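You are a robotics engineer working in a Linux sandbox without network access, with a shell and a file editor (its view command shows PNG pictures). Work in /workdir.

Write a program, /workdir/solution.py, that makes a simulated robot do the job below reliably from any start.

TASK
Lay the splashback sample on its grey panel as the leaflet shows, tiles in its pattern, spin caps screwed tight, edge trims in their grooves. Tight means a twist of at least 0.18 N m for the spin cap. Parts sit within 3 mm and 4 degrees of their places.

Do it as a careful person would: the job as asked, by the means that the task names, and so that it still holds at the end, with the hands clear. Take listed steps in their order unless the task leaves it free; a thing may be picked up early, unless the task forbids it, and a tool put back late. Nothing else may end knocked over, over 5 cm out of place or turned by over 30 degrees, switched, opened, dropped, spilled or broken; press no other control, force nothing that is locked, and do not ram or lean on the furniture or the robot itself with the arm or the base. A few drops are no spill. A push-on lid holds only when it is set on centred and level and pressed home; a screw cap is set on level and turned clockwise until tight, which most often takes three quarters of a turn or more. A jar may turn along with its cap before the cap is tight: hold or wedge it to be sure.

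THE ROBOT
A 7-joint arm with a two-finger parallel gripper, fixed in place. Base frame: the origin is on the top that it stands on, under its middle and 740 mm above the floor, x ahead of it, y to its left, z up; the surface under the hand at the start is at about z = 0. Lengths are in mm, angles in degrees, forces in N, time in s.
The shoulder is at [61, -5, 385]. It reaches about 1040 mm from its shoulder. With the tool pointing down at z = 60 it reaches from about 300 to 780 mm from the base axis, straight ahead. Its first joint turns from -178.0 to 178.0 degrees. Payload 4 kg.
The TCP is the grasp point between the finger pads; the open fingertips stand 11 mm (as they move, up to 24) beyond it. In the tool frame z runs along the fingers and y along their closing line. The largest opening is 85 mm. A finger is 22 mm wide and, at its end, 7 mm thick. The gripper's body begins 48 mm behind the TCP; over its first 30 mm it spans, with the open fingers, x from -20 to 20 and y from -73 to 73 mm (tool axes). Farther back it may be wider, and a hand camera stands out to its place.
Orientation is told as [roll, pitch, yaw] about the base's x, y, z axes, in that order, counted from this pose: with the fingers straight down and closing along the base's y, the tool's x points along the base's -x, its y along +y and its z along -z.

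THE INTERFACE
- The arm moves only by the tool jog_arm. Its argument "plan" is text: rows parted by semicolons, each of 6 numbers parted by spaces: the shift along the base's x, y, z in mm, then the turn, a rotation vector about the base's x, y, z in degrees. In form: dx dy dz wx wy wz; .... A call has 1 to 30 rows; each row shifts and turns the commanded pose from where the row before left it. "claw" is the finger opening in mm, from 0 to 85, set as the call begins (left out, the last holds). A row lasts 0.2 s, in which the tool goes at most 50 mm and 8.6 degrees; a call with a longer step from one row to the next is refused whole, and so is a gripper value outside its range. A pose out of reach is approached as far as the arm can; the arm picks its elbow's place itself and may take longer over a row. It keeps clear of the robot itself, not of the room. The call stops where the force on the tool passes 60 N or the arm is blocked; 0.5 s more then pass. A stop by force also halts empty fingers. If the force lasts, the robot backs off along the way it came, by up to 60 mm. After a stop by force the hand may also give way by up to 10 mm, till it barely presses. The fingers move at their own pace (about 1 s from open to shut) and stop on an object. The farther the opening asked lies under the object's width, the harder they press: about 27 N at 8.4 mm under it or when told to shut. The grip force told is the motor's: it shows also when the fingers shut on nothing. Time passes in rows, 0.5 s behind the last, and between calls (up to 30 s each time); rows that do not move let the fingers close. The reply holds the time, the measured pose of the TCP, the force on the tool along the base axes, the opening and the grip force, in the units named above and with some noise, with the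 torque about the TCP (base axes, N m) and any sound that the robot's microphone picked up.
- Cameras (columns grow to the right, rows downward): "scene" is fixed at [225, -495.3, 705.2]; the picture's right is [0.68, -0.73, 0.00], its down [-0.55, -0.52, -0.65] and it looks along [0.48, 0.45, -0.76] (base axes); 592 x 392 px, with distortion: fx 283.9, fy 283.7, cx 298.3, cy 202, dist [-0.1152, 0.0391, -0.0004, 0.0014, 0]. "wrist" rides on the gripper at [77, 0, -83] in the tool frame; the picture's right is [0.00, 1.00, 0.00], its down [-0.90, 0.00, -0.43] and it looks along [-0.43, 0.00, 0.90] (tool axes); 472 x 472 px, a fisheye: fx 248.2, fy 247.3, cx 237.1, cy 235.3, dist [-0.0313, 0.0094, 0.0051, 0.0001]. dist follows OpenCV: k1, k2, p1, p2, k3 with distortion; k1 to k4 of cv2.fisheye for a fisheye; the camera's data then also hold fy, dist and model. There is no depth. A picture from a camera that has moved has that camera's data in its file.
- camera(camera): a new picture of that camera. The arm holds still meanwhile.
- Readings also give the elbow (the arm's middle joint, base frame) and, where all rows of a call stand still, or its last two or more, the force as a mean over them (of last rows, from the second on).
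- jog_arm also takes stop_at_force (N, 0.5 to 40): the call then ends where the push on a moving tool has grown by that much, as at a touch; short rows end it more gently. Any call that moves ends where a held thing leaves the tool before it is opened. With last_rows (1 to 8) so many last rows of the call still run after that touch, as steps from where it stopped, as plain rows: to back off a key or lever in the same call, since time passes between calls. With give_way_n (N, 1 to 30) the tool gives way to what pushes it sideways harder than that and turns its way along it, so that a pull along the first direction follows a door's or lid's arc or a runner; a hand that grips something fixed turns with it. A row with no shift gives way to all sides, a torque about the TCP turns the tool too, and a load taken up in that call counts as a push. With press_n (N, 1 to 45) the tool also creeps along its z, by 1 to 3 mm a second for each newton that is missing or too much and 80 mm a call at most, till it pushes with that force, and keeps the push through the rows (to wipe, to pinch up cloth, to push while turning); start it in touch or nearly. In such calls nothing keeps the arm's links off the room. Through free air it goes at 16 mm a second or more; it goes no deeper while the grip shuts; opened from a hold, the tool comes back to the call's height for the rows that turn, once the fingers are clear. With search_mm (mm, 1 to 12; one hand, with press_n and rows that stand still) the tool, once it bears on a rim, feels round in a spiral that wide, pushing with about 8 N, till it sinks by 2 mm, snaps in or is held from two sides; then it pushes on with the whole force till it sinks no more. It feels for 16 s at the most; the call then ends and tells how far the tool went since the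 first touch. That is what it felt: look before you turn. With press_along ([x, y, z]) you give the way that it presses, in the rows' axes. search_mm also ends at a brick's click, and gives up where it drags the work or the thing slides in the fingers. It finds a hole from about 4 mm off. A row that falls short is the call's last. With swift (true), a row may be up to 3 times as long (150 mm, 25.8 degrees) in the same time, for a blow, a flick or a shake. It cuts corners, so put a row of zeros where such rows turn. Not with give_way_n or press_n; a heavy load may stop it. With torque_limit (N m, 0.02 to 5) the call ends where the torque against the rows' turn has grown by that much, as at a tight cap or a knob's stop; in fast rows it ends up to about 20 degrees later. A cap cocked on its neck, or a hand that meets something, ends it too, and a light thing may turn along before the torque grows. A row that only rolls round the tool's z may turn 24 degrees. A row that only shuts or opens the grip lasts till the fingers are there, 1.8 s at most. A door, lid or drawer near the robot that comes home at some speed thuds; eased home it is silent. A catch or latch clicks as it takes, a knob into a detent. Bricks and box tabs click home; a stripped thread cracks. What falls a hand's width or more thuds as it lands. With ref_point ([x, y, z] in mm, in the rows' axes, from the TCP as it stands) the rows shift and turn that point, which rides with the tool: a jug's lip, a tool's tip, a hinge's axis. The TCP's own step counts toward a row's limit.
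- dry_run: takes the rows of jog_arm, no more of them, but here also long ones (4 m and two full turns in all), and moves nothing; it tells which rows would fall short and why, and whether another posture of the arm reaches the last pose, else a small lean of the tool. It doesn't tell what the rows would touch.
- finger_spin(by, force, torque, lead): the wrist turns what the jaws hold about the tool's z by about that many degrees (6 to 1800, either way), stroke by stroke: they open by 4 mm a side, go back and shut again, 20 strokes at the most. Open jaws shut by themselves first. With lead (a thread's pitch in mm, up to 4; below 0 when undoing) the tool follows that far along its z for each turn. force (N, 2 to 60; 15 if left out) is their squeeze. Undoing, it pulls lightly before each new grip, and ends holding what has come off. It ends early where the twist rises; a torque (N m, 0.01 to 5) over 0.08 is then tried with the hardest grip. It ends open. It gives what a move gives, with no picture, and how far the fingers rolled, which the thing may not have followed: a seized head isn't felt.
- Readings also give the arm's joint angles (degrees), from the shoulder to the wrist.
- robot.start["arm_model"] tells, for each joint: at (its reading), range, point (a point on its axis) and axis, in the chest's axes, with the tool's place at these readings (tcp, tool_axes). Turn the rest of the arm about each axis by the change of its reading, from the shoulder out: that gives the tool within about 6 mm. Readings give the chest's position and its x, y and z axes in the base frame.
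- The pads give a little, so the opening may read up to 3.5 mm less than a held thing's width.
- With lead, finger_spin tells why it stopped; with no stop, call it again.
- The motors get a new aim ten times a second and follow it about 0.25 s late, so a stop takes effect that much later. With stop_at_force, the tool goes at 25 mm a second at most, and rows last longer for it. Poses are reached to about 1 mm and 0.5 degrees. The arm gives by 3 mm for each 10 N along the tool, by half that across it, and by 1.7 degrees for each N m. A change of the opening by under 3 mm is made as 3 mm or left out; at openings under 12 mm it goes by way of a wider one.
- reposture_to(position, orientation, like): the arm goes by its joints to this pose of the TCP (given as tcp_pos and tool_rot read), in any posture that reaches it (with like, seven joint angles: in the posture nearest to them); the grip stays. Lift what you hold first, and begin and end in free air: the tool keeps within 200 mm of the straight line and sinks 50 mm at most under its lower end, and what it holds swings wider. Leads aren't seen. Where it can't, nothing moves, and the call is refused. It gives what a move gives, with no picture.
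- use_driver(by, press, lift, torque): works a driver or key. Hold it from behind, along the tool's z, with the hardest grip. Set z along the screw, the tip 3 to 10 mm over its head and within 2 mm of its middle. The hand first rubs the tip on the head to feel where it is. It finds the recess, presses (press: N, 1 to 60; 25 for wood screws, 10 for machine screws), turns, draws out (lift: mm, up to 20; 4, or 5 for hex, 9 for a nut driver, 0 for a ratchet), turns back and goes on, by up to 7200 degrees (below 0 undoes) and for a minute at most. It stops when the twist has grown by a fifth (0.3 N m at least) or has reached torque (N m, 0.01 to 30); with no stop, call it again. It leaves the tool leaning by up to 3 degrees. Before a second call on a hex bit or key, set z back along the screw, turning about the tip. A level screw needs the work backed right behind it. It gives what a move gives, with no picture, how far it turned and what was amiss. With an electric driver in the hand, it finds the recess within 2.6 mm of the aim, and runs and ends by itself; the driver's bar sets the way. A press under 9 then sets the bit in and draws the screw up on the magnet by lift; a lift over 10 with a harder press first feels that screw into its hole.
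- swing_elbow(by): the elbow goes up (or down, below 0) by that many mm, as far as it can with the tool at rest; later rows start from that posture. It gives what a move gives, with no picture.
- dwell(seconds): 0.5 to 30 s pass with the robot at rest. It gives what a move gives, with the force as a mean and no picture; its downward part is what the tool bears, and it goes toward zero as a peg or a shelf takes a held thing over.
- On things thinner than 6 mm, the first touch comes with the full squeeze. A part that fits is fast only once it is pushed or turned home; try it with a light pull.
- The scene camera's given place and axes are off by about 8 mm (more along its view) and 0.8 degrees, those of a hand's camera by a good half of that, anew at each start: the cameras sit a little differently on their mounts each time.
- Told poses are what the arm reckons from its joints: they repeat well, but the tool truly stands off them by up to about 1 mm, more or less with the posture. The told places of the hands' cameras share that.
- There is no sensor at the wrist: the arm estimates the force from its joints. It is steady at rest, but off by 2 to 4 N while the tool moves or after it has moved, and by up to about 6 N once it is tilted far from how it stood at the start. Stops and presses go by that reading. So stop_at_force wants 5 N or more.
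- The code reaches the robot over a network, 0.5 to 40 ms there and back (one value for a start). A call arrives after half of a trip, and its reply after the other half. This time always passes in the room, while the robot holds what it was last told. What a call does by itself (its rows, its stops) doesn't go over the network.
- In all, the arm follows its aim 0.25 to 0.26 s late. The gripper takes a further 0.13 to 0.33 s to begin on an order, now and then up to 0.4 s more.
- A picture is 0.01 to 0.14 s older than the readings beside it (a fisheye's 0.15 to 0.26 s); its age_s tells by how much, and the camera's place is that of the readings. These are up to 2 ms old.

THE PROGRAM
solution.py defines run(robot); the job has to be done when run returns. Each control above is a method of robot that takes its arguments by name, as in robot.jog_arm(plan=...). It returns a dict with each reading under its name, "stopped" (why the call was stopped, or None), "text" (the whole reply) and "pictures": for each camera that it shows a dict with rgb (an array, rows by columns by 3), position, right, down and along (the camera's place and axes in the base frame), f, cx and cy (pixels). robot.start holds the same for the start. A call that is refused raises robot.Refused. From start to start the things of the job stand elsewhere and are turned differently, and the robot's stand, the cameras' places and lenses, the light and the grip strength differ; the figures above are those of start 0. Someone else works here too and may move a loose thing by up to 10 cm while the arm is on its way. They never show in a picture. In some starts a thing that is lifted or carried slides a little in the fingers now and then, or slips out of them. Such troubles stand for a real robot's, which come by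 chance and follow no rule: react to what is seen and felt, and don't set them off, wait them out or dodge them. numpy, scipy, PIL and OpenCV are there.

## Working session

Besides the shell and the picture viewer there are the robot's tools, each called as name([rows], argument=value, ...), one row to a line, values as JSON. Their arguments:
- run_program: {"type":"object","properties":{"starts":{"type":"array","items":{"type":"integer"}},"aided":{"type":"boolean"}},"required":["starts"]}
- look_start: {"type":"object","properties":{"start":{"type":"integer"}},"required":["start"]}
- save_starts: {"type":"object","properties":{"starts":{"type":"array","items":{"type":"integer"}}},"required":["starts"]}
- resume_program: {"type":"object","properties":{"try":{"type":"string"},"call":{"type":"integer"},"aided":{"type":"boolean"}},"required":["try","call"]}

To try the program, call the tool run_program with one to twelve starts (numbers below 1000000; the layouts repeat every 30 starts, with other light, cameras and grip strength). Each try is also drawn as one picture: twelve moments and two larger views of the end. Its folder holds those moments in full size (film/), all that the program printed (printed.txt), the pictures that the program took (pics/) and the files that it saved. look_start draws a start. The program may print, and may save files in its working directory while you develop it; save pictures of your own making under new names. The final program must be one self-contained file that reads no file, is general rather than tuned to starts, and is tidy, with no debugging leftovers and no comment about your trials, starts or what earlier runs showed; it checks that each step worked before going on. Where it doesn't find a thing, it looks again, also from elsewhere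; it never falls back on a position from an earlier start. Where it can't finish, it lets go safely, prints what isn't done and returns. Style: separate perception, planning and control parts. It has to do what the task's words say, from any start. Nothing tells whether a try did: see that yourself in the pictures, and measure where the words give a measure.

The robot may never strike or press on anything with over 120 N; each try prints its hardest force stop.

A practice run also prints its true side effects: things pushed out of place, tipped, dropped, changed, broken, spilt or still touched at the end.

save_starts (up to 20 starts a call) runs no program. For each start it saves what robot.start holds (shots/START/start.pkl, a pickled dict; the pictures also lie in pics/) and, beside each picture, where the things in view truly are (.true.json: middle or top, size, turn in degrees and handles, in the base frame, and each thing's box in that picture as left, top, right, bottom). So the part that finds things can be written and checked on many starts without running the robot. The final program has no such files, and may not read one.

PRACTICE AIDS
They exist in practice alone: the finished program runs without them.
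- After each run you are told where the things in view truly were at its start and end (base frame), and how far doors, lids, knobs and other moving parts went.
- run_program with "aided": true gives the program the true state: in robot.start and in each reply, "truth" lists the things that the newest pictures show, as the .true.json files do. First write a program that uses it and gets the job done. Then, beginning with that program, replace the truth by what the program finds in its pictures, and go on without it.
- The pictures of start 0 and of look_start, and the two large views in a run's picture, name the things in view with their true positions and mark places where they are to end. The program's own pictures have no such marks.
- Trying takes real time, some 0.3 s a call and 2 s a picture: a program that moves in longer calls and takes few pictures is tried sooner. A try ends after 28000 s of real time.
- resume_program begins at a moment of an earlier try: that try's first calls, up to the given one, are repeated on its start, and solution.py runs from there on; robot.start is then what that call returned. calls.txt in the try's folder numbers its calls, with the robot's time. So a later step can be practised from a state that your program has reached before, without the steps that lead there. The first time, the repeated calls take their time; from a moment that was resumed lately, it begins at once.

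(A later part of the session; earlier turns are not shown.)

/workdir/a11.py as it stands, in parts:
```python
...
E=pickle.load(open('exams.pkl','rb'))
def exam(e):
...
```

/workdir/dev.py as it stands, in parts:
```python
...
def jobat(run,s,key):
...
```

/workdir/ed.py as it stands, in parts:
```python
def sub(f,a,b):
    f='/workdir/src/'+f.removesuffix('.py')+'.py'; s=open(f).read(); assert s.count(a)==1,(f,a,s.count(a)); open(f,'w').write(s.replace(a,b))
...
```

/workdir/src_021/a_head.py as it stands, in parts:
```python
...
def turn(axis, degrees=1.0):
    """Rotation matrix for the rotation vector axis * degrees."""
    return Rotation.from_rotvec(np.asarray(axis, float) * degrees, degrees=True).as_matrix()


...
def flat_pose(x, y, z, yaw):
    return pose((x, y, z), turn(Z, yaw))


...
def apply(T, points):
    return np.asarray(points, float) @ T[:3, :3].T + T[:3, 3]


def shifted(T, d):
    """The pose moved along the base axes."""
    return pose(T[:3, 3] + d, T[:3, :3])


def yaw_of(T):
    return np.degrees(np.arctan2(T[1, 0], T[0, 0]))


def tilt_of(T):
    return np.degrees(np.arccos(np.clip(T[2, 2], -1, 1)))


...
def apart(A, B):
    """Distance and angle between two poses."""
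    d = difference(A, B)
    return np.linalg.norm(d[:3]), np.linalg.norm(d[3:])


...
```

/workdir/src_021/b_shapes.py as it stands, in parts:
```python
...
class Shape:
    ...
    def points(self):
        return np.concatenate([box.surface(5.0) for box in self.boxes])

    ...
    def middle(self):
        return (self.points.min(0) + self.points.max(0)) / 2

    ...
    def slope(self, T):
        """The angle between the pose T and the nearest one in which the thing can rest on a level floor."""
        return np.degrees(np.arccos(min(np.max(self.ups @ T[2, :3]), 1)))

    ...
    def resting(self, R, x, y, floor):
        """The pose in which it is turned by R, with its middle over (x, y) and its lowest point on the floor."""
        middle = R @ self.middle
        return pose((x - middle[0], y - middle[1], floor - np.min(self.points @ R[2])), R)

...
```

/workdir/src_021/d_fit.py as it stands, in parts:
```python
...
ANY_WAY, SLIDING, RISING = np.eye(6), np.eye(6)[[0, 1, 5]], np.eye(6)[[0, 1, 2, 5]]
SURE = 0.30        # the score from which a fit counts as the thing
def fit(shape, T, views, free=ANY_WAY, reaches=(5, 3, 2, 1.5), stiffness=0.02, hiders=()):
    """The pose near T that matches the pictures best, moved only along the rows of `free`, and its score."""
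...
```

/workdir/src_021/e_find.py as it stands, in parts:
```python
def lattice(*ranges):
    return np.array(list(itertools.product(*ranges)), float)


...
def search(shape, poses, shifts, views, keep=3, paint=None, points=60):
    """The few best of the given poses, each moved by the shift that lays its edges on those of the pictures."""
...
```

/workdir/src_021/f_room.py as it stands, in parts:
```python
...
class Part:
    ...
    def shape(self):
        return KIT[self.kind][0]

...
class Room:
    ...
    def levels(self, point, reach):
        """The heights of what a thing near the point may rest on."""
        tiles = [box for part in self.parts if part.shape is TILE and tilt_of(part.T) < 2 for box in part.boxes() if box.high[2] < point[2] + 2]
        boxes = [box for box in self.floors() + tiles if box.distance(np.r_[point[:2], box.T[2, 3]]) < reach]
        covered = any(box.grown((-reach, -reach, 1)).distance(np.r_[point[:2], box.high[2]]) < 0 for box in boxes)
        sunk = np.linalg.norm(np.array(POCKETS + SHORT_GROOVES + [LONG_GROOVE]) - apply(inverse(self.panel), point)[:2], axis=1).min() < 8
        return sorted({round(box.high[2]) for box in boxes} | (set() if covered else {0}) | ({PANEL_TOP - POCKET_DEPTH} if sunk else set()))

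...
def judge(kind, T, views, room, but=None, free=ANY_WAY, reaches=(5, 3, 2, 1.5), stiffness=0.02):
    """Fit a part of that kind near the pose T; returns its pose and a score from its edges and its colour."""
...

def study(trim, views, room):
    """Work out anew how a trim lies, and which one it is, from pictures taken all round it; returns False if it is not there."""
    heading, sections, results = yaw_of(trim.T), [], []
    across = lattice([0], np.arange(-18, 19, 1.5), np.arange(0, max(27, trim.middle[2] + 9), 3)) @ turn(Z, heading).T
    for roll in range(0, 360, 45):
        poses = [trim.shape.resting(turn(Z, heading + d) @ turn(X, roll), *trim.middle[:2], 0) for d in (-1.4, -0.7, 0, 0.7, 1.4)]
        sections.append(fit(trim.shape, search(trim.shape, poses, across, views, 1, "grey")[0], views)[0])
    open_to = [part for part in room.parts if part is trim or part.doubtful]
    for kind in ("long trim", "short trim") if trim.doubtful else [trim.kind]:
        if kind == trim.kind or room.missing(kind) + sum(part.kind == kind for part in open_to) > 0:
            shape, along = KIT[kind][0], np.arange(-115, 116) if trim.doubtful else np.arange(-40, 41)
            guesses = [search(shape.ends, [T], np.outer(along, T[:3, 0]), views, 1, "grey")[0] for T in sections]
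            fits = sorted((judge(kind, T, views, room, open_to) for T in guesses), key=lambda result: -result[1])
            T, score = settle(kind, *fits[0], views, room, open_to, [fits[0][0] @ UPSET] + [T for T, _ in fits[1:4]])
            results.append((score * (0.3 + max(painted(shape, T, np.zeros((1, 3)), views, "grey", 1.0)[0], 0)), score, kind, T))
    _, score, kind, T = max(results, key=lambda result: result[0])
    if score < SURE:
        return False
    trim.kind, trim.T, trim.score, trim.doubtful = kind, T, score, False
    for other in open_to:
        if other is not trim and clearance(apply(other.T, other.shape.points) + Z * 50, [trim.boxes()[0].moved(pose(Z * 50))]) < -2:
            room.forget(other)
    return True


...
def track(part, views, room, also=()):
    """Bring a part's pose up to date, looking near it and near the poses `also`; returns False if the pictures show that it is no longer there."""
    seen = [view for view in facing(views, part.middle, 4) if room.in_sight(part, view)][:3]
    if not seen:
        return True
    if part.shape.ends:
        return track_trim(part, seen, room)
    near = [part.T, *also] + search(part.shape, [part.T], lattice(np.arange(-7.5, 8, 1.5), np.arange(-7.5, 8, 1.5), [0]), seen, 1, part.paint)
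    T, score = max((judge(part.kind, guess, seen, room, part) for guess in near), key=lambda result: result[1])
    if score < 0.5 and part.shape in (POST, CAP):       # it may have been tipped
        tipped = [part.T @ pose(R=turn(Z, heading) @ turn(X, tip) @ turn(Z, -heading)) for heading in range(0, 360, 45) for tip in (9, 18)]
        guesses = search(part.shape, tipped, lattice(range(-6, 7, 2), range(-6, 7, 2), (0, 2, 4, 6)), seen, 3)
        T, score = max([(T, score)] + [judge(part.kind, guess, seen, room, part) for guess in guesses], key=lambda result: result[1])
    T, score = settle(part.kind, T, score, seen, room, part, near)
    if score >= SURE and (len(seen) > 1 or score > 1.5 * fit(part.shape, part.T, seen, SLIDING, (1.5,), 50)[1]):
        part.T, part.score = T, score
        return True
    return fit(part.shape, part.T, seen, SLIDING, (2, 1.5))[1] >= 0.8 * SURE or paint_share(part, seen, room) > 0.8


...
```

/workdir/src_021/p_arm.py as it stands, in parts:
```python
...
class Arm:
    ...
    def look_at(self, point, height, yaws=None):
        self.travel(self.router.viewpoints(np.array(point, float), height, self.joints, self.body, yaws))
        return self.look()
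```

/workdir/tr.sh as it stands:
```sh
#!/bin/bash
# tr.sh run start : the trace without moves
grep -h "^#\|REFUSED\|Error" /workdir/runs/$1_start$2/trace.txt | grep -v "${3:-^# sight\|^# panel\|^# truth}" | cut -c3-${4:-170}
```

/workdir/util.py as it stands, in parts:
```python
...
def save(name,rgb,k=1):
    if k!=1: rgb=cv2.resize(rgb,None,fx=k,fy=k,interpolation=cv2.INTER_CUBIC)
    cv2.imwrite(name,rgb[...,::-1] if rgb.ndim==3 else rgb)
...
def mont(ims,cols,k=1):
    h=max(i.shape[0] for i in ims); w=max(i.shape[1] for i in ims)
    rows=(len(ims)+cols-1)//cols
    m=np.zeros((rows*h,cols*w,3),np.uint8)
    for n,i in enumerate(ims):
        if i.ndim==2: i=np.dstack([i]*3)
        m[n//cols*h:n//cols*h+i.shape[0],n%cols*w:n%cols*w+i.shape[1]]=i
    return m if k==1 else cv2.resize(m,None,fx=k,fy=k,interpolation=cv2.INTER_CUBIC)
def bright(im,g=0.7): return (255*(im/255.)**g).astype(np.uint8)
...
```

```bash
cd /workdir && cat > a13.py <<'E'
from a11 import *
import re
def tr(e):
    m=re.match(r'T\[(.*?)\] y(-?\d+) t(\d+)',e['true'])
    return (np.array([float(x) for x in m.group(1).split(',')]),float(m.group(3))) if m else None
if __name__=='__main__':
  only=sys.argv[1:] 
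  t0=time.time()
  for k,e in E.items():
    if not e['ok'] or (only and str(k[1]) not in only): continue
    r,p,V=exam(e)
    r.parts=[q for q in r.parts if q is p or not('trim' in q.kind and np.linalg.norm(q.middle-p.middle)<15)]
    before=p.T; ok=study(p,V,r); t=tr(e)
    if not ok: print(k,'NO'); continue
    err=p.middle-t[0] if t and np.linalg.norm(p.middle-t[0])<25 else None
    bad=err is not None and (np.abs(err).max()>2.2 or abs(tilt_of(p.T)-t[1])>10)
    print(k[1:],e['kind'][0],'%.2f'%p.score,p.middle,'t%.0f'%tilt_of(p.T),'dyaw %.1f'%((yaw_of(p.T)-yaw_of(before)+90)%180-90),err,t[1] if err is not None else '','BAD' if bad else '',flush=True)
  print(time.time()-t0)
E
python3 a13.py
```

```text
(187, 210) s 0.62 [ 661.54 -210.97   22.5 ] t0 dyaw 0.1 [ 0.54  0.03 -0.5 ] 0.0 
(187, 214) l 0.68 [ 734.39 -203.63   22.5 ] t0 dyaw 0.0 None  
(187, 218) s 0.58 [ 683.51 -124.02   22.5 ] t0 dyaw -0.0 [ 0.51  0.98 -0.5 ] 0.0 
(187, 231) l 0.61 [452.82 106.38  31.5 ] t0 dyaw -0.0 None  
(187, 242) s 0.67 [276.72 155.04  31.5 ] t0 dyaw 0.1 [ 0.72  0.04 -0.5 ] 0.0 
(187, 253) s 0.65 [508.7  -67.21  31.5 ] t0 dyaw 0.3 [ 0.7   0.79 -0.5 ] 0.0 
(187, 264) l 0.60 [452.69 106.46  31.5 ] t0 dyaw -0.1 None  
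(187, 268) s 0.65 [276.52 154.87  31.5 ] t0 dyaw 0.1 [ 0.52 -0.13 -0.5 ] 0.0 
(187, 272) s 0.60 [508.77 -67.48  31.5 ] t0 dyaw 0.2 [ 0.77  0.52 -0.5 ] 0.0 
('021', 190, 292) NO
(190, 303) l 0.70 [410.55 231.84  31.5 ] t0 dyaw -0.1 None  
(190, 311) s 0.63 [663.   -52.03  22.5 ] t0 dyaw 3.3 [ 0.   -0.03 -0.5 ] 0.0 
(190, 315) s 0.62 [ 611.38 -154.98   22.5 ] t0 dyaw 3.5 [ 0.38  0.02 -0.5 ] 0.0 
(190, 326) s 0.61 [234.95 281.47  31.5 ] t0 dyaw 0.1 [-0.05  0.47 -0.5 ] 0.0 
(190, 337) s 0.68 [466.53  58.47  31.5 ] t0 dyaw -0.0 [ 0.53  0.47 -0.5 ] 0.0 
(190, 344) l 0.70 [410.27 232.07  31.5 ] t0 dyaw -0.1 None  
(190, 348) s 0.64 [234.94 281.33  31.5 ] t0 dyaw 0.0 [-0.06  0.33 -0.5 ] 0.0 
(190, 352) s 0.69 [466.34  58.34  31.5 ] t0 dyaw -0.0 [ 0.34  0.34 -0.5 ] 0.0 
(191, 181) l 0.61 [ 342.02 -360.13    6.  ] t90 dyaw 0.1 None  
(191, 185) s 0.62 [ 442.45 -233.05   22.5 ] t0 dyaw -0.0 [ 0.45 -1.05 -0.5 ] 0.0 
(191, 189) s 0.63 [ 375.22 -294.74   21.5 ] t0 dyaw -0.0 [ 0.22 -0.74  0.5 ] 0.0 
(191, 204) l 0.70 [428.06 107.11  31.5 ] t0 dyaw 0.0 None  
(191, 215) s 0.71 [343.29 268.97  31.5 ] t0 dyaw 0.2 [ 0.29 -0.03 -0.5 ] 0.0 
(191, 226) s 0.67 [339.01 -51.82  31.5 ] t0 dyaw 0.0 [ 0.01 -0.82 -0.5 ] 0.0 
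(191, 233) l 0.67 [428.06 107.01  31.5 ] t0 dyaw 0.0 None  
(191, 237) s 0.68 [343.21 269.    31.5 ] t0 dyaw 0.3 [ 0.21  0.   -0.5 ] 0.0 
(191, 241) s 0.67 [338.88 -51.88  31.5 ] t0 dyaw 0.1 [-0.12 -0.88 -0.5 ] 0.0 
(194, 500) l 0.62 [ 395.7  -240.55   22.5 ] t0 dyaw -0.0 None  
(194, 504) s 0.60 [ 439.68 -145.53   22.5 ] t0 dyaw -1.2 [-0.32  0.47 -0.5 ] 0.0 
(194, 515) l 0.66 [443.47 235.3   31.5 ] t0 dyaw -0.0 None  
(194, 526) s 0.63 [342.34 386.93  31.5 ] t0 dyaw 0.1 [ 0.34 -0.07 -0.5 ] 0.0 
(194, 560) s 0.63 [ 342.9  -197.58   22.5 ] t0 dyaw 0.6 [-0.1   0.42 -0.5 ] 0.0 
(194, 571) s 0.60 [371.88  67.2   31.5 ] t0 dyaw -0.0 [-0.12  0.2  -0.5 ] 0.0 
(194, 578) l 0.66 [443.49 235.15  31.5 ] t0 dyaw -0.1 None  
(194, 582) s 0.59 [342.15 386.95  31.5 ] t0 dyaw -0.0 [ 0.15 -0.05 -0.5 ] 0.0 
(194, 586) s 0.58 [372.25  67.25  31.5 ] t0 dyaw -0.2 [ 0.25  0.25 -0.5 ] 0.0 
(195, 167) l 0.62 [ 387.31 -277.25   22.5 ] t0 dyaw 0.0 None  
(195, 171) s 0.58 [ 341.42 -226.77   22.5 ] t0 dyaw 0.1 [ 0.42  0.23 -0.5 ] 0.0 
(195, 175) s 0.60 [ 445.   -189.71   22.5 ] t0 dyaw 0.1 [ 0.    0.29 -0.5 ] 0.0 
(195, 186) l 0.68 [454.63 165.98  31.5 ] t0 dyaw -0.0 None  
(195, 197) s 0.66 [367.57 326.74  31.5 ] t0 dyaw 0.1 [-0.43  0.74 -0.5 ] 0.0 
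(195, 210) s 0.62 [367.44   5.87  31.5 ] t0 dyaw 0.2 [ 0.44 -0.13 -0.5 ] 0.0 
(195, 217) l 0.67 [454.49 166.03  31.5 ] t0 dyaw -0.1 None  
(195, 221) s 0.66 [367.74 326.76  31.5 ] t0 dyaw 0.2 [-0.26 -0.24 -0.5 ] 0.0 
(195, 225) s 0.62 [367.71   5.79  31.5 ] t0 dyaw 0.2 [ 0.71 -0.21 -0.5 ] 0.0 
(197, 147) s 0.33 [375.5  -13.06  26.19] t48 dyaw 0.4 None  
(197, 192) l 0.63 [ 378.21 -275.2    22.5 ] t0 dyaw -0.1 None  
(197, 203) l 0.58 [448.91 152.49  31.5 ] t0 dyaw 0.1 None  
(197, 215) s 0.54 [ 287.28 -209.29   22.5 ] t0 dyaw 0.2 [-0.72  0.71  1.5 ] 0.0 
(197, 219) s 0.56 [ 429.27 -184.31   22.5 ] t0 dyaw 0.5 [-1.73  0.69 -0.5 ] 0.0 
(197, 230) s 0.63 [363.83 312.82  31.5 ] t0 dyaw 0.1 [-1.17 -0.18 -0.5 ] 0.0 
(197, 238) s 0.50 [ 313.95 -146.5    15.  ] t90 dyaw 0.2 [-1.05  0.5   0.  ] 90.0 
(197, 253) s 0.55 [361.79  -7.64  31.5 ] t0 dyaw -0.0 [-0.21  0.36 -0.5 ] 0.0 
(197, 262) l 0.57 [448.8 151.6  31.5] t0 dyaw -0.0 None  
(197, 266) s 0.63 [363.71 312.76  31.5 ] t0 dyaw 0.1 [-1.29 -0.24 -0.5 ] 0.0 
(197, 270) s 0.55 [362.    -7.83  31.5 ] t0 dyaw -0.1 [ 0.    0.17 -0.5 ] 0.0 
(198, 194) l 0.52 [ 681.71 -121.46   27.5 ] t0 dyaw 0.8 None  
(198, 198) s 0.59 [652.2  -23.03  27.5 ] t0 dyaw -2.3 [-0.8  -0.03  4.5 ] 0.0 BAD
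(198, 205) s 0.50 [651.91 -22.63  27.5 ] t0 dyaw 0.1 [-1.09  0.37  4.5 ] 0.0 BAD
(198, 209) s 0.51 [ 613.49 -123.77   27.5 ] t0 dyaw 0.0 [-1.51  0.23  4.5 ] 0.0 BAD
(198, 213) l 0.59 [ 680.44 -123.54   27.5 ] t0 dyaw 0.2 None  
(198, 220) l 0.58 [ 680.45 -123.66   27.5 ] t0 dyaw -0.1 None  
(198, 227) s 0.53 [651.55 -22.71  27.5 ] t0 dyaw -0.1 [-1.45  0.29  4.5 ] 0.0 BAD
(198, 231) l 0.58 [ 681.1  -123.13   22.5 ] t0 dyaw -0.0 None  
(198, 242) l 0.60 [380.27 217.47  36.5 ] t0 dyaw -0.1 None  
('021', 198, 256) NO
(198, 265) s 0.49 [652.28 -23.14  27.5 ] t0 dyaw 0.3 [-0.72 -0.14  4.5 ] 0.0 BAD
(198, 275) s 0.47 [652.17 -22.83  27.5 ] t0 dyaw -0.7 [-0.83  0.17  4.5 ] 0.0 BAD
(198, 293) s 0.51 [652.12 -23.13  27.5 ] t0 dyaw -4.2 [-0.88 -0.13  4.5 ] 0.0 BAD
(198, 299) s 0.53 [ 613.66 -123.85   27.5 ] t0 dyaw 0.0 [-1.34  0.15  4.5 ] 0.0 BAD
(199, 181) s 0.39 [ 297.59 -128.89   21.5 ] t180 dyaw 0.5 [-6.41 -2.89  0.5 ] 0.0 BAD
(199, 185) l 0.61 [ 382.31 -278.38   27.5 ] t0 dyaw -0.1 None  
(199, 189) s 0.53 [ 478.98 -245.01   21.5 ] t0 dyaw -4.1 [-1.02 -0.01  0.5 ] 0.0 
(199, 196) l 0.57 [ 382.02 -278.47   22.5 ] t0 dyaw -0.0 None  
(199, 207) l 0.54 [422.58 166.53  31.5 ] t0 dyaw 0.0 None  
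(199, 218) s 0.56 [349.43 331.79  31.5 ] t0 dyaw 0.1 [-0.57 -1.21 -0.5 ] 0.0 
(199, 238) l 0.51 [422.64 166.57  31.5 ] t0 dyaw 0.3 None  
(199, 242) s 0.55 [349.4  331.86  31.5 ] t0 dyaw 0.3 [-0.6  -1.14 -0.5 ] 0.0 
(199, 261) s 0.53 [339.52  11.76  36.5 ] t180 dyaw -0.3 [-0.48 -0.24  0.5 ] 180.0 
(199, 265) s 0.57 [338.43  11.96  36.5 ] t180 dyaw -0.2 [-1.57 -0.04  0.5 ] 180.0 
(199, 271) s 0.55 [338.41  11.85  36.5 ] t180 dyaw 0.1 [-1.59 -0.15  0.5 ] 180.0 
(199, 275) s 0.54 [338.73  11.93  36.5 ] t180 dyaw 0.2 [-1.27 -0.07  0.5 ] 180.0 
(199, 281) s 0.44 [268.17  17.33  36.5 ] t180 dyaw 0.0 [ 0.17 -0.67  0.5 ] 180.0 
(199, 296) s 0.49 [324.79  12.63  36.5 ] t0 dyaw 0.1 [-0.21 -0.37  4.5 ] 0.0 BAD
(199, 307) s 0.50 [323.99  13.02  31.5 ] t0 dyaw 0.2 [-1.01  0.02 -0.5 ] 0.0 
(199, 314) l 0.51 [422.65 165.88  31.5 ] t0 dyaw 0.2 None  
(199, 318) s 0.58 [349.38 331.97  31.5 ] t0 dyaw 0.2 [-0.62 -1.03 -0.5 ] 0.0 
(199, 322) s 0.61 [324.88  12.42  36.5 ] t0 dyaw 0.1 [-0.12 -0.58  4.5 ] 0.0 BAD
(202, 180) l 0.66 [ 377.17 -391.95   22.5 ] t0 dyaw -0.1 None  
(202, 184) s 0.56 [ 540.71 -353.28   21.5 ] t0 dyaw 0.2 [ 0.71 -1.28  0.5 ] 0.0 
(202, 188) s 0.62 [ 431.91 -302.01   22.5 ] t0 dyaw 0.0 [-0.09 -1.01 -0.5 ] 0.0 
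(202, 199) l 0.68 [435.49  64.44  31.5 ] t0 dyaw 0.0 None  
(202, 210) s 0.64 [346.4  223.85  31.5 ] t0 dyaw 0.1 [ 0.4  -0.15 -0.5 ] 0.0 
(202, 221) s 0.70 [351.38 -97.84  31.5 ] t0 dyaw -0.1 [ 0.38 -0.84 -0.5 ] 0.0 
(202, 228) l 0.69 [435.48  64.52  31.5 ] t0 dyaw 0.0 None  
(202, 232) s 0.67 [346.26 224.02  31.5 ] t0 dyaw 0.2 [ 0.26  0.02 -0.5 ] 0.0 
(202, 236) s 0.65 [351.52 -98.27  31.5 ] t0 dyaw -0.1 [ 0.52 -1.27 -0.5 ] 0.0 
146.22788906097412
```

```bash
cd /workdir && sed -n 1,75p src/e_find.py && cat > a12.py <<'E'
from a11 import *
k=('021',199,181); e=E[k]; r,p,V=exam(e); print(e['true'],e['middle'],p.middle,tilt_of(p.T),yaw_of(p.T))
trim=p;views=V;room=r
heading, sections = yaw_of(trim.T), []
G=flat_pose(304,-126,9,heading); print('true',judge(p.kind,G,V,r,p)[1],judge(p.kind,G,V,r,p)[0][:3,3],yaw_of(judge(p.kind,G,V,r,p)[0]))
across = lattice([0], np.arange(-18, 19, 1.5), np.arange(0, max(27, trim.middle[2] + 9), 3)) @ turn(Z, heading).T
for roll in range(0, 360, 45):
    poses = [trim.shape.resting(turn(Z, heading + d) @ turn(X, roll), *trim.middle[:2], 0) for d in (-1.4, -0.7, 0, 0.7, 1.4)]
    S=search(trim.shape, poses, across, views, 1, "grey")[0]
    T,sc=fit(trim.shape, S, views); 
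    g=search(trim.shape.ends, [T], np.outer(np.arange(-115,116), T[:3, 0]), views, 1, "grey")[0]
    J,js=judge(p.kind,g,V,r,p)
    print(roll,apply(S,trim.shape.middle),apply(T,trim.shape.middle),'%.2f'%sc,'t%.0f'%tilt_of(T),apply(J,trim.shape.middle),'%.2f'%js)
E
python3 a12.py
```

```text
def lattice(*ranges):
    return np.array(list(itertools.product(*ranges)), float)


def painted(shape, T, shifts, views, paint, strictness=0.3):
    """For each shift, the share of the shape's upper faces that shows the paint, less what shows it beyond its ends."""
    def share(points):
        pixels = [view.project(points + shifts[:, None]) for view in views]
        return sum(sample(view.paints[paint], at).sum(1) for view, at in zip(views, pixels)) \
            / (1 + sum(sample(view.clear, at).sum(1) for view, at in zip(views, pixels)))

    return share(shape.skin(T)) - (strictness * share(apply(T, shape.beyond)) if len(shape.beyond) else 0)


def search(shape, poses, shifts, views, keep=3, paint=None, points=60):
    """The few best of the given poses, each moved by the shift that lays its edges on those of the pictures."""
    results = []
    for T in poses:
        colour = painted(shape, T, shifts, views, paint) if paint else np.zeros(len(shifts))
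        likely = colour >= colour.max() - 0.25
        total, seen = np.zeros(np.sum(likely)), 0.1 * points * len(views)
        for view in views:
            edges = shape.visible(apply(inverse(T), view.pose[:3, 3]))
            edges = edges[::len(edges) // points + 1]
            if len(edges):
                at = apply(T, edges[:, 0])
                dx, dy = unit(view.project(apply(T, edges[:, 0] + 0.2 * edges[:, 1])) - view.project(at)).T
                pixels = view.project(at + shifts[likely, None])
                total = total + np.einsum("snk,nk->s", sample(view.grain, pixels), np.c_[dx * dx - dy * dy, 2 * dx * dy])
                seen = seen + sample(view.clear, pixels).sum(1)
        merit = total / seen + 0.7 * colour[likely]
        results.append((merit.max(), shifted(T, shifts[likely][merit.argmax()])))
    return [T for _, T in sorted(results, key=lambda result: -result[0])[:keep]]


def facing(views, point, count):
    """The nearest few pictures that show the point."""
    around = point + lattice((-12, 12), (-12, 12), [0])
    return sorted((view for view in views if view.shows(around).all()), key=lambda view: np.linalg.norm(view.pose[:3, 3] - point))[:count]


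def best_fit(shape, guesses, views, **options):
    return max((fit(shape, T, views, **options) for T in guesses), key=lambda result: result[1], default=(None, 0.0))


def blobs(mask, least):
    """The pixels (column, row) of each patch of the mask that has at least so many."""
    labels, _ = ndimage.label(mask)
    found = [np.argwhere(labels[box] == n + 1)[:, ::-1] + (box[1].start, box[0].start)
             for n, box in enumerate(ndimage.find_objects(labels)) if labels[box].size >= least]
    return [pixels.astype(float) for pixels in found if len(pixels) >= least]


def main_axis(points):
    """Middle, heading and spreads (along, across) of points on a level plane."""
    spread, axes = np.linalg.eigh(np.cov(points[:, :2].T))
    return points.mean(0), np.degrees(np.arctan2(axes[1, 1], axes[0, 1])), np.sqrt(12 * np.abs(spread[::-1]))


def find_panel(views):
    """The panel's pose and its score, starting from the yellow label on its near edge."""
    guesses = []
    for view in views:
        r, g, b = np.moveaxis(cv2.GaussianBlur(view.tone, (0, 0), 1.0), 2, 0)
        yellow = np.minimum(r, g + 0.15) - b
        stands_out = yellow - cv2.morphologyEx(yellow, cv2.MORPH_OPEN, np.ones((41, 41), np.uint8))
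        for pixels in blobs(cv2.dilate(np.uint8((stands_out > 0.3) & (yellow > 0.5)), np.ones((3, 3))) * view.clear, 60):
            middle, heading, (length, width) = main_axis(view.ground(pixels, PANEL_TOP))
            if 50 < length < 160 and width < 35 and np.hypot(*middle[:2]) < 800:
                poses = [flat_pose(*middle, heading + turned) @ pose((0, 95, 0)) for turned in (-3, 0, 3, 177, 180, 183)]
                shifts = lattice(range(-24, 25, 4), (-4, 0, 4), [0]) @ turn(Z, heading).T
                guesses += search(PANEL, poses, shifts, [view], keep=1)
    T, score = best_fit(PANEL, guesses, views, free=RISING, reaches=(9, 6, 4, 3, 2))
T[304.0, -126.0, 21.0] y90 t0 [ 297.59 -128.89   21.5 ] [ 279.62 -120.17    6.84] 73.18676142483268 88.63353178300792
true 0.3131578945866978 [ 302.94 -124.97   10.66] 89.37233588989555
0 [ 297.61 -120.6    33.5 ] [ 298.81 -120.7    32.8 ] 0.31 t3 [ 298.86 -120.82   32.73] 0.18
45 [ 297.61 -120.6    12.9 ] [ 297.54 -121.42   13.19] 0.28 t47 [ 297.47 -123.53   13.22] 0.29
90 [ 297.61 -120.6    27.  ] [ 297.28 -121.12   27.97] 0.36 t84 [ 297.05 -124.83   28.19] 0.13
135 [ 297.61 -120.6    37.08] [ 296.7  -121.17   39.57] 0.31 t139 [297.31 -67.16  39.57] 0.02
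180 [ 297.61 -120.6    21.5 ] [ 298.05 -121.75   19.99] 0.35 t178 [ 297.68 -128.59   19.63] 0.39
225 [ 297.61 -120.6    28.08] [ 297.8  -120.91   26.39] 0.27 t138 [ 297.67 -125.38   26.27] 0.28
270 [ 291.62 -120.45   27.  ] [ 291.2  -120.91   28.52] 0.28 t94 [ 290.95 -129.4    28.64] 0.22
315 [ 296.11 -120.56   33.9 ] [ 296.14 -120.77   32.81] 0.26 t43 [ 295.82 -126.79   31.53] 0.22
```

```bash
cd /workdir && python3 - <<'E'
from ed import *
sub('f_room.py','''def study(trim, views, room):
    """Work out anew how a trim lies, and which one it is, from pictures taken all round it; returns False if it is not there."""
''','''def on_level(shape, T, views, room):
    """The pose of a trim near T on the level that its ends show, for its long edges hardly tell. In doubt it has sunk into a groove."""
    def merit(guess):
        return np.mean([fit(shape.ends, guess, [view], SLIDING, (3, 2, 1.5), np.array([0.3, 0.3, 30]))[1] for view in views[1::2]]) - 0.008 * guess[2, 3]

    rises = np.array(room.levels(apply(T, shape.middle), 12)) - apply(T, shape.points)[:, 2].min()
    best = max((shifted(T, Z * rise) for rise in rises[np.abs(rises) < 8]), key=merit, default=T)
    return fit(shape, best, views, SLIDING, (3, 2, 1.5))[0] if apart(best, T)[0] > 2 else T


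def study(trim, views, room):
    """Work out anew how a trim lies, and which one it is, from pictures of its ends and sides in turn; returns False if it is not there."""
''')
sub('f_room.py','''np.arange(-18, 19, 1.5), np.arange(0, max(27''','''np.arange(-24, 25, 1.5), np.arange(0, max(27''')
sub('f_room.py','''    trim.kind, trim.T, trim.score, trim.doubtful = kind, T, score, False
''','''    trim.kind, trim.score, trim.doubtful = kind, score, False
    trim.T = on_level(trim.shape, T, views, room) if trim.shape.slope(T) < 1 else T
''')
sub('r_job.py','''        if part.shape.ends:
            end, point = part.shape.points[:, 0].max() + 40, part.middle + Z * 5
            stations = [(yaw_of(part.T) + turned, distance) for turned, distance in ((0, end), (90, 55), (180, end), (270, 55))]
            views = [self.arm.look_at(point - turn(Z, yaw) @ X * distance, 155, [yaw]) for yaw, distance in stations]
            there = study(part, views, self.room)
        else:
''','''        if part.shape.ends:
            for _ in range(2):
                end, point = part.shape.points[:, 0].max() + 40, part.middle + Z * 5
                stations = [(yaw_of(part.T) + turned, distance) for turned, distance in ((0, end), (90, 55), (180, end), (270, 55))]
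                views = [self.arm.look_at(point - turn(Z, yaw) @ X * distance, 155, [yaw]) for yaw, distance in stations]
                there = study(part, views, self.room)
                if not there or part.score > 1.7 * SURE or np.linalg.norm(part.middle + Z * 5 - point) < 10:
                    break
        else:
''')
E
python3 a13.py | grep -v "^(187\|^(190\|^(191\|^(194\|^(195\|^(202" ; python3 a13.py 187 190 191 194 195 202 | grep "BAD\|NO\|27.5\|36.5"
```

```text
('021', 190, 292) NO
(197, 147) s 0.33 [375.5  -13.06  26.19] t48 dyaw 0.4 None  
(197, 192) l 0.63 [ 378.21 -275.2    22.5 ] t0 dyaw -0.1 None  
(197, 203) l 0.58 [448.91 152.49  31.5 ] t0 dyaw 0.1 None  
(197, 215) s 0.54 [ 287.28 -209.29   22.5 ] t0 dyaw 0.2 [-0.72  0.71  1.5 ] 0.0 
(197, 219) s 0.56 [ 429.27 -184.31   22.5 ] t0 dyaw 0.5 [-1.73  0.69 -0.5 ] 0.0 
(197, 230) s 0.63 [363.83 312.82  31.5 ] t0 dyaw 0.1 [-1.17 -0.18 -0.5 ] 0.0 
(197, 238) s 0.50 [ 313.95 -146.5    15.  ] t90 dyaw 0.2 [-1.05  0.5   0.  ] 90.0 
(197, 253) s 0.55 [361.79  -7.64  31.5 ] t0 dyaw -0.0 [-0.21  0.36 -0.5 ] 0.0 
(197, 262) l 0.57 [448.8 151.6  31.5] t0 dyaw -0.0 None  
(197, 266) s 0.63 [363.71 312.76  31.5 ] t0 dyaw 0.1 [-1.29 -0.24 -0.5 ] 0.0 
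(197, 270) s 0.55 [362.    -7.83  31.5 ] t0 dyaw -0.1 [ 0.    0.17 -0.5 ] 0.0 
(198, 194) l 0.52 [ 681.2  -122.44   21.5 ] t0 dyaw 0.7 None  
(198, 198) s 0.59 [652.27 -22.89  21.5 ] t0 dyaw -2.5 [-0.73  0.11 -1.5 ] 0.0 
(198, 205) s 0.50 [651.83 -22.87  21.5 ] t0 dyaw -0.1 [-1.17  0.13 -1.5 ] 0.0 
(198, 209) s 0.51 [ 613.83 -124.1    21.5 ] t0 dyaw -0.1 [-1.17 -0.1  -1.5 ] 0.0 
(198, 213) l 0.59 [ 680.96 -123.22   21.5 ] t0 dyaw -0.1 None  
(198, 220) l 0.58 [ 681.07 -123.16   21.5 ] t0 dyaw -0.3 None  
(198, 227) s 0.53 [652.22 -22.83  21.5 ] t0 dyaw -0.1 [-0.78  0.17 -1.5 ] 0.0 
(198, 231) l 0.58 [ 681.1  -123.13   22.5 ] t0 dyaw -0.0 None  
(198, 242) l 0.60 [379.8 218.5  31.5] t0 dyaw -0.1 None  
('021', 198, 256) NO
(198, 265) s 0.49 [652.32 -23.06  21.5 ] t0 dyaw 0.1 [-0.68 -0.06 -1.5 ] 0.0 
(198, 275) s 0.47 [652.36 -22.84  21.5 ] t0 dyaw -0.9 [-0.64  0.16 -1.5 ] 0.0 
(198, 293) s 0.51 [652.33 -23.    21.5 ] t0 dyaw -4.3 [-0.67  0.   -1.5 ] 0.0 
(198, 299) s 0.53 [ 613.7  -123.96   21.5 ] t0 dyaw 0.1 [-1.3   0.04 -1.5 ] 0.0 
(199, 181) s 0.44 [ 303.   -125.38   22.52] t47 dyaw 0.7 [-1.    0.62  1.52] 0.0 BAD
(199, 185) l 0.61 [ 381.95 -277.94   22.5 ] t0 dyaw -0.1 None  
(199, 189) s 0.51 [ 453.5  -279.96   22.5 ] t0 dyaw 2.4 None  
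(199, 196) l 0.57 [ 382.02 -278.47   22.5 ] t0 dyaw -0.0 None  
(199, 207) l 0.54 [422.58 166.53  31.5 ] t0 dyaw 0.0 None  
(199, 218) s 0.56 [349.43 331.79  31.5 ] t0 dyaw 0.1 [-0.57 -1.21 -0.5 ] 0.0 
(199, 238) l 0.51 [422.64 166.57  31.5 ] t0 dyaw 0.3 None  
(199, 242) s 0.55 [349.4  331.86  31.5 ] t0 dyaw 0.3 [-0.6  -1.14 -0.5 ] 0.0 
(199, 261) s 0.53 [339.52  11.76  36.5 ] t180 dyaw -0.3 [-0.48 -0.24  0.5 ] 180.0 
(199, 265) s 0.57 [338.43  11.96  36.5 ] t180 dyaw -0.2 [-1.57 -0.04  0.5 ] 180.0 
(199, 271) s 0.55 [338.41  11.85  36.5 ] t180 dyaw 0.1 [-1.59 -0.15  0.5 ] 180.0 
(199, 275) s 0.54 [338.73  11.93  36.5 ] t180 dyaw 0.2 [-1.27 -0.07  0.5 ] 180.0 
(199, 281) s 0.44 [268.17  17.33  36.5 ] t180 dyaw 0.0 [ 0.17 -0.67  0.5 ] 180.0 
(199, 296) s 0.49 [323.78  12.99  31.5 ] t0 dyaw 0.1 [-1.22 -0.01 -0.5 ] 0.0 
(199, 307) s 0.50 [323.99  13.02  31.5 ] t0 dyaw 0.2 [-1.01  0.02 -0.5 ] 0.0 
(199, 314) l 0.51 [422.65 165.88  31.5 ] t0 dyaw 0.2 None  
(199, 318) s 0.58 [349.38 331.97  31.5 ] t0 dyaw 0.2 [-0.62 -1.03 -0.5 ] 0.0 
(199, 322) s 0.61 [324.25  12.82  31.5 ] t0 dyaw 0.3 [-0.75 -0.18 -0.5 ] 0.0 
155.33293962478638
('021', 190, 292) NO
```

```bash
cd /workdir && ./tr.sh 021 193 "^# panel\|^# truth\|^# stroke" | sed -n '/near right cap/,$p' | head -70
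```

```text
===== near right cap 957
plan 9.52 park 30.00 60.00 27.30
pick cap [378.11 -49.69  14.67] 86.65 0.51 [ 0.61 -0.11  0.74 -3.35  0.03 -2.47] None
sight 0.42 [-0.2   0.34 -0.1   0.04  0.01  0.1 ]
sight 0.45 [ 0.52 -0.42  0.09 -0.04  0.12 -0.09]
sight 0.45 [-0.12  0.01 -0.05 -0.01  0.13 -0.02]
put down cap [127.78 468.06  12.4 ] None
===== near right cap 987
plan 2.50 slot 0.00 0.00 27.30
pick cap [127.41 468.55  12.4 ] 0.00 0.59 [-0.37  0.5   0.    0.    0.    0.41] None
sight 0.55 [-1.65 -0.18  1.55 -0.04 -1.63 -0.  ]
sight 0.59 [-0.26  0.26  0.02  0.03 -0.1   0.  ]
sight 0.60 [-0.04  0.19  0.08  0.04 -0.14  0.  ]
lowered -1.83 -1.83 [-0.19 -0.21  1.83 -0.12 -0.11 -0.11]
sight 0.43 [ 0.25 -0.43  0.06 -0.1  -0.17 -0.  ]
inserted [ 0.22  0.12 -1.88 -0.01  0.29  0.11] None
TROUBLE the cap does not catch on the thread: it is upside down
===== near right cap 1018
sight 0.60 [-0.1   0.11  0.03  0.01 -0.2   0.  ]
sight 0.61 [-0.14 -0.05  0.03  0.01 -0.13  0.  ]
sight 0.46 [ 0.31  0.27  0.1   0.   -0.01  0.  ]
sight 0.47 [ 0.02  0.06  0.03  0.02 -0.    0.  ]
put down cap [127.91 468.06  15.  ] None
===== near right cap 1064
plan 9.17 park 30.00 60.00 27.30
pick cap [139.39 461.68  15.19] 86.69 0.56 [-0.09 -0.08  1.27 -1.71 -2.84  0.48] None
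sight 0.43 [ 0.38 -0.15  0.06 -0.01  0.14 -0.02]
 REFUSED reposture_to [145. 468.  72.] [ 53.  76.   0.  70. -44.  83. 153.] it found no way there; nothing moved
sight 0.41 [ 0.45  0.07  0.04 -0.01  0.07 -0.03]
sight 0.41 [ 0.07 -0.05 -0.01 -0.03  0.1  -0.06]
put down cap [127.32 468.63  12.4 ] None
===== near right cap 1093
plan 2.50 slot 0.00 0.00 27.30
pick cap [126.7  468.96  12.4 ] 0.00 0.56 [-0.62  0.33  0.    0.   -0.    4.42] None
sight 0.54 [-1.61  0.13  1.94  0.06 -1.61  0.  ]
sight 0.59 [ 0.04 -0.09  0.09 -0.03 -0.17 -0.  ]
sight 0.54 [ 0.06  0.19  0.12 -0.   -0.13 -0.  ]
lowered -1.62 -1.62 [ 0.13  0.22  1.62 -0.12  0.05 -0.1 ]
sight 0.43 [-0.26 -0.01 -0.01 -0.01 -0.13 -0.  ]
inserted [ 0.02  0.14 -1.62  0.16  0.2   0.1 ] None
TROUBLE the cap does not catch on the thread: it is upside down
===== near right cap 1122
sight 0.55 [ 0.02 -0.26  0.09 -0.02 -0.18 -0.  ]
sight 0.58 [-0.09 -0.04  0.04 -0.02 -0.15 -0.  ]
sight 0.52 [ 0.48  0.05  0.18  0.03 -0.08  0.  ]
sight 0.52 [-0.1   0.04  0.03  0.03 -0.08  0.  ]
put down cap [127.82 468.46  14.87] None
===== near right cap 1168
plan 9.19 park 30.00 60.00 27.30
pick cap [139.39 464.43  15.47] 87.02 0.52 [-0.02 -0.02  1.62 -1.65 -2.49  0.43] None
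sight 0.40 [-0.01 -0.03  0.03  0.01  0.13  0.03]
 REFUSED reposture_to [145. 468.  73.] [ 53.  76.   0.  70. -44.  83. 153.] it found no way there; nothing moved
sight 0.40 [ 0.29 -0.21  0.09 -0.04  0.07 -0.09]
sight 0.41 [ 0.01 -0.16 -0.01 -0.04  0.12 -0.1 ]
put down cap [127.91 469.1   12.4 ] None
===== near right cap 1197
plan 2.50 slot 0.00 0.00 27.30
pick cap [126.52 469.14  12.4 ] 0.00 0.56 [-1.39  0.04  0.    0.    0.    3.89] None
sight 0.52 [-1.41 -0.16  0.81 -0.04 -1.93 -0.  ]
sight 0.54 [ 0.05  0.21  0.09  0.03 -0.17  0.  ]
sight 0.59 [-1.19 -0.02  1.96  0.02 -0.41  0.  ]
lowered -2.68 -2.68 [-0.41 -0.05  2.68 -0.04  0.46  0.09]
sight 0.45 [ 0.09 -0.03 -0.05 -0.   -0.07 -0.  ]
inserted [-0.08  0.53 -2.62  0.52  0.06 -0.09] None
TROUBLE the cap does not catch on the thread: it is upside down
===== near right cap 1228
sight 0.59 [ 0.   -0.07 -0.05 -0.03  0.04 -0.  ]
sight 0.57 [-0.01 -0.02 -0.01 -0.04  0.01 -0.  ]
sight 0.54 [ 0.23  0.16  0.04 -0.01 -0.05 -0.  ]
sight 0.51 [ 0.56  0.08  0.11 -0.01  0.01 -0.  ]
```

```bash
cd /workdir && sed -i 's/np.arange(-24, 25, 1.5), np.arange(0, max(27/np.arange(-18, 19, 1.5), np.arange(0, max(27/' src/f_room.py && cat > a14.py <<'E'
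from dev import *
job=jobat('021',193,None); L=job.log
print(L[0].keys())
sel=[]
for i,l in enumerate(L):
    s=l['state']
    if l['tag'] and 'cap' in str(l['tag']) or True:
        if i>150 and i<215: print(i,l['tag'],np.round(s['tcp_pos']),round(s['finger_gap']),round(s['t']))
E
python3 a14.py
```

```text
dict_keys(['pic', 'state', 'tag', 'truth', 'call'])
151 far right cap [332. -96.  97.] 27 1216
152 far right cap [386. 113. 120.] 27 1219
153 far right cap [386. 113. 104.] 27 1221
154 far right cap [386. 113.  79.] 27 1227
155 far right cap [386. 113. 131.] 85 1233
156 far right cap [383. 113.  70.] 45 1245
157 far right cap [383. 114.  68.] 37 1312
158 far right cap [382. 113.  70.] 37 1388
159 near left cap [ 202. -128.  125.] 85 1401
160 near left cap [151. -30.  80.] 85 1407
161 near left cap [151. -30.  80.] 85 1414
162 near left cap [150. -29.  85.] 27 1423
163 near left cap [138. 462.  81.] 27 1430
164 near left cap [138. 461.  59.] 27 1433
165 near left cap [107. 395. 110.] 85 1452
166 near left cap [127. 469.  82.] 85 1456
167 near left cap [130. 467.  86.] 28 1466
168 near left cap [326. 215. 118.] 28 1469
169 near left cap [326. 215. 102.] 28 1471
170 near left cap [326. 215.  78.] 28 1482
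171 near left cap [326. 215. 131.] 85 1488
172 near left cap [325. 217.  70.] 45 1500
173 near left cap [326. 216.  68.] 37 1569
174 near left cap [326. 216.  70.] 37 1655
175 near right cap [432.   6. 110.] 85 1670
176 near right cap [378. -60.  81.] 85 1677
177 near right cap [378. -59.  88.] 26 1687
178 near right cap [145. 468.  73.] 26 1701
179 near right cap [145. 468.  51.] 26 1703
180 near right cap [202. 447. 109.] 85 1722
181 near right cap [128. 468.  81.] 85 1725
182 near right cap [127. 468.  86.] 27 1735
183 near right cap [328. 112. 120.] 27 1745
184 near right cap [328. 111. 103.] 27 1747
185 near right cap [329. 112.  65.] 27 1755
186 near right cap [328. 111. 117.] 27 1759
187 near right cap [328. 111. 117.] 27 1761
188 near right cap [142. 460.  80.] 27 1770
189 near right cap [142. 459.  58.] 27 1772
190 near right cap [205. 468. 137.] 85 1789
191 near right cap [171. 379.  97.] 85 1796
192 near right cap [290. 178. 137.] 85 1811
193 near right cap [380. 192.  97.] 85 1815
194 near right cap [352. 311. 156.] 85 1821
195 near right cap [357. 172. 156.] 85 1824
196 near right cap [317. 232. 156.] 85 1826
197 near right cap [ 65. 444. 110.] 85 1850
198 near right cap [148. 457.  81.] 85 1857
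199 near right cap [147. 457.  88.] 26 1867
200 near right cap [145. 468.  72.] 27 1880
201 near right cap [145. 468.  50.] 27 1882
202 near right cap [201. 448. 109.] 85 1901
203 near right cap [127. 469.  81.] 85 1904
204 near right cap [127. 469.  86.] 27 1914
205 near right cap [328. 112. 120.] 27 1923
206 near right cap [329. 111. 104.] 27 1925
207 near right cap [329. 112.  66.] 27 1930
208 near right cap [329. 112. 118.] 27 1934
209 near right cap [329. 112. 118.] 27 1936
210 near right cap [142. 460.  80.] 27 1945
211 near right cap [143. 459.  57.] 27 1947
212 near right cap [204. 469. 137.] 85 1964
213 near right cap [171. 380.  97.] 85 1971
214 near right cap [290. 178. 137.] 85 1986
```

```bash
cd /workdir && cat > a14.py <<'E'
from dev import *
job=jobat('021',193,None); L=job.log
ims=[]
for i in (167,169,182,184,204,206,176,178,198,200):
    v=job.view(i); ims.append(cv2.resize(bright(v.rgb.astype(np.uint8),0.7)[230:390,157:317],None,fx=3,fy=3,interpolation=cv2.INTER_CUBIC))
save('v/a14.png',mont(ims,5))
E
python3 a14.py
```

```text
(no output)
```

View /workdir/v/a14.png

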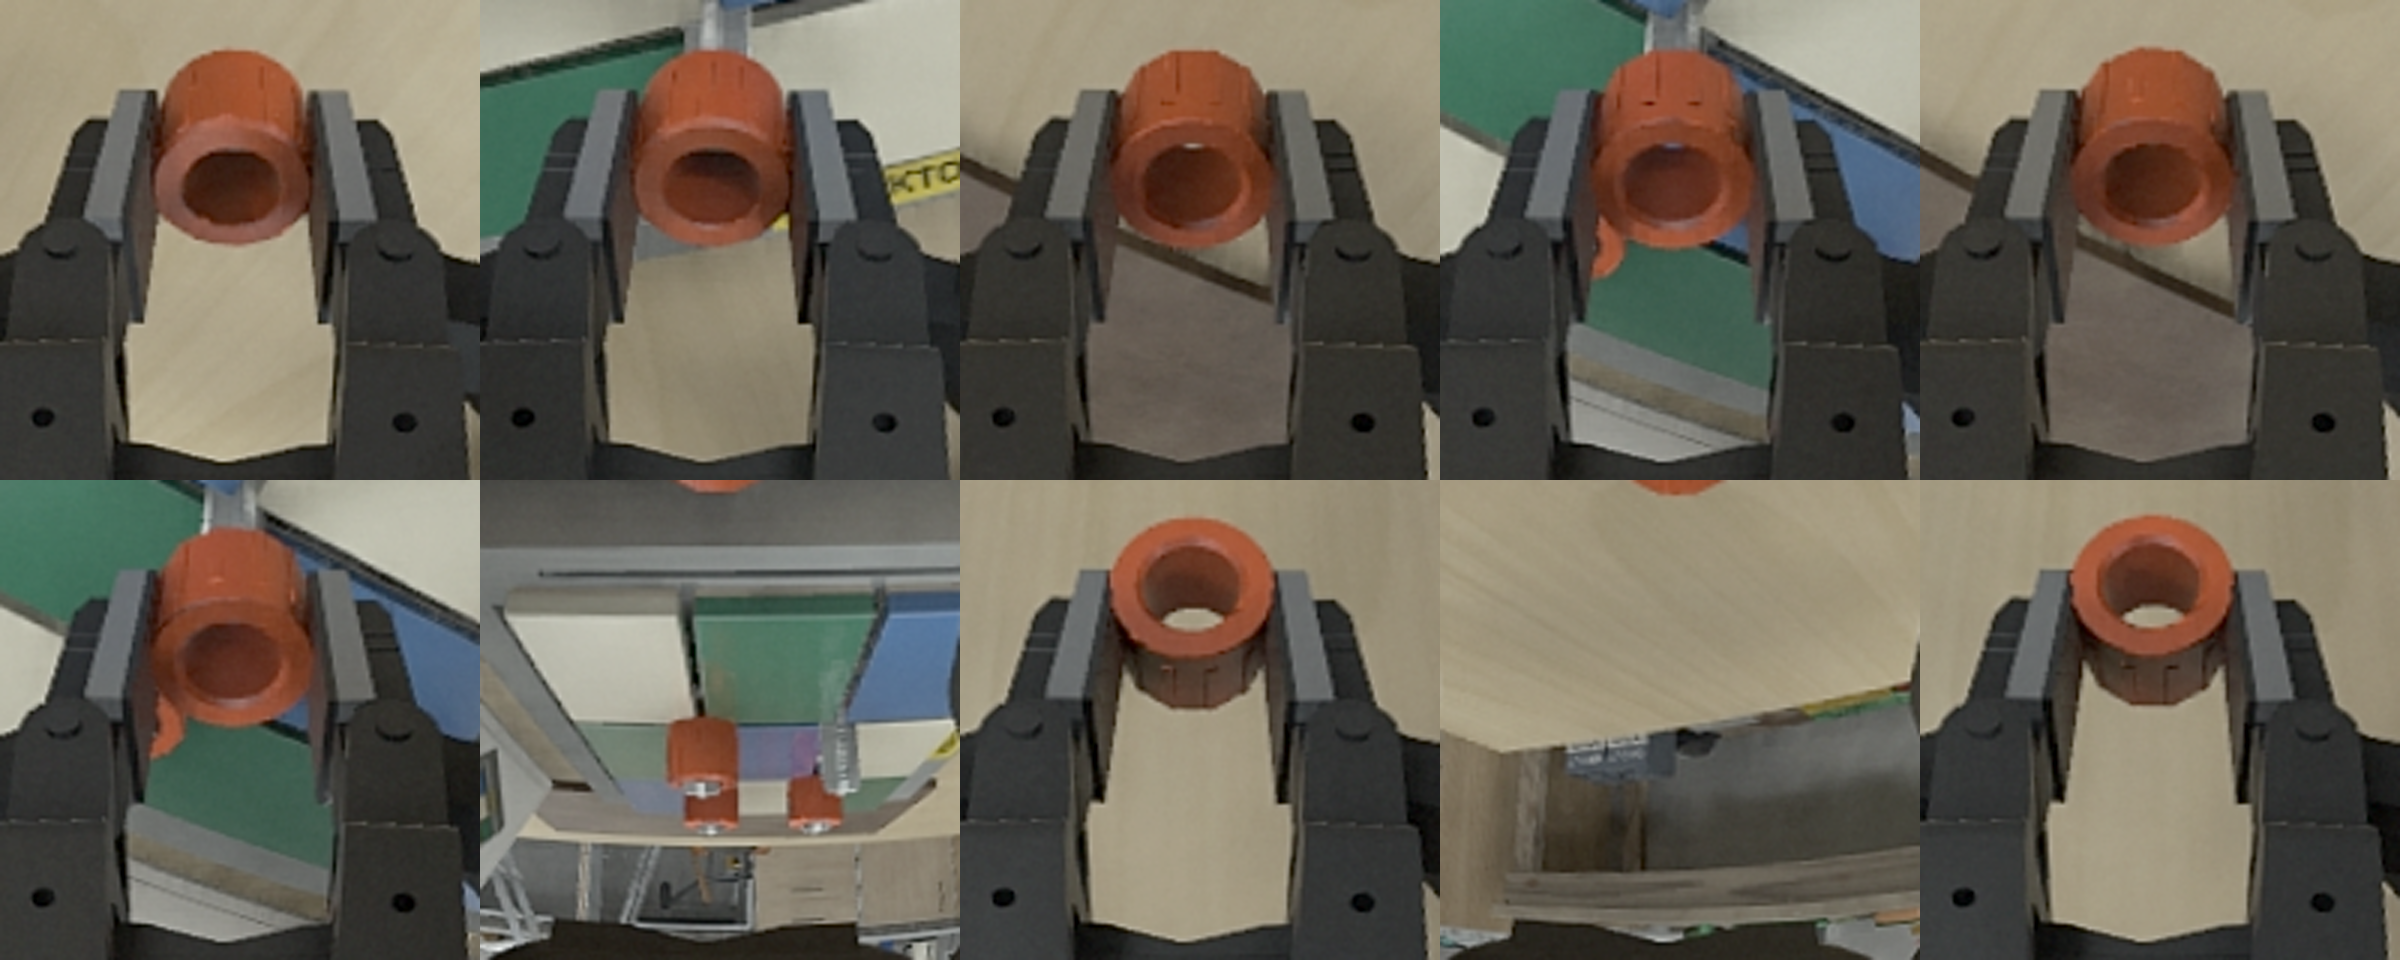

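```bash
cd /workdir && for f in runs/0{15,16,18,21}_start*/trace.txt; do [ -f $f ] && grep -h "^# pick cap\|upside down\|^# cap " $f | awk -v f=$f '
/pick cap/{match($0,/\] [0-9.]+ [0-9.]+/); split(substr($0,RSTART+2,RLENGTH-2),a," "); if(a[1]>60&&a[1]<120){t=t" "a[1]"("a[2]")"}}
/upside down/{if(t!=""){print f,t,"WRONG"}; t=""}
/^# cap /{if(t!=""){print f,t,"ok"}; t=""}'; done
```

```text
runs/015_start33/trace.txt  90.00(0.50) WRONG
runs/015_start33/trace.txt  90.00(0.57) WRONG
runs/015_start33/trace.txt  86.09(0.52) WRONG
runs/015_start33/trace.txt  90.00(0.46) 90.00(0.47) ok
runs/015_start33/trace.txt  90.00(0.52) WRONG
runs/015_start33/trace.txt  90.00(0.47) 90.00(0.54) ok
runs/018_start174/trace.txt  85.85(0.56) WRONG
runs/021_start190/trace.txt  90.00(0.53) WRONG
runs/021_start190/trace.txt  85.76(0.55) ok
runs/021_start190/trace.txt  90.00(0.57) ok
runs/021_start193/trace.txt  86.65(0.51) WRONG
runs/021_start193/trace.txt  86.69(0.56) WRONG
runs/021_start193/trace.txt  87.02(0.52) WRONG
runs/021_start193/trace.txt  85.88(0.55) WRONG
runs/021_start193/trace.txt  90.00(0.56) WRONG
runs/021_start193/trace.txt  86.55(0.51) WRONG
runs/021_start193/trace.txt  90.00(0.48) WRONG
runs/021_start193/trace.txt  85.83(0.55) 86.24(0.56) WRONG
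```

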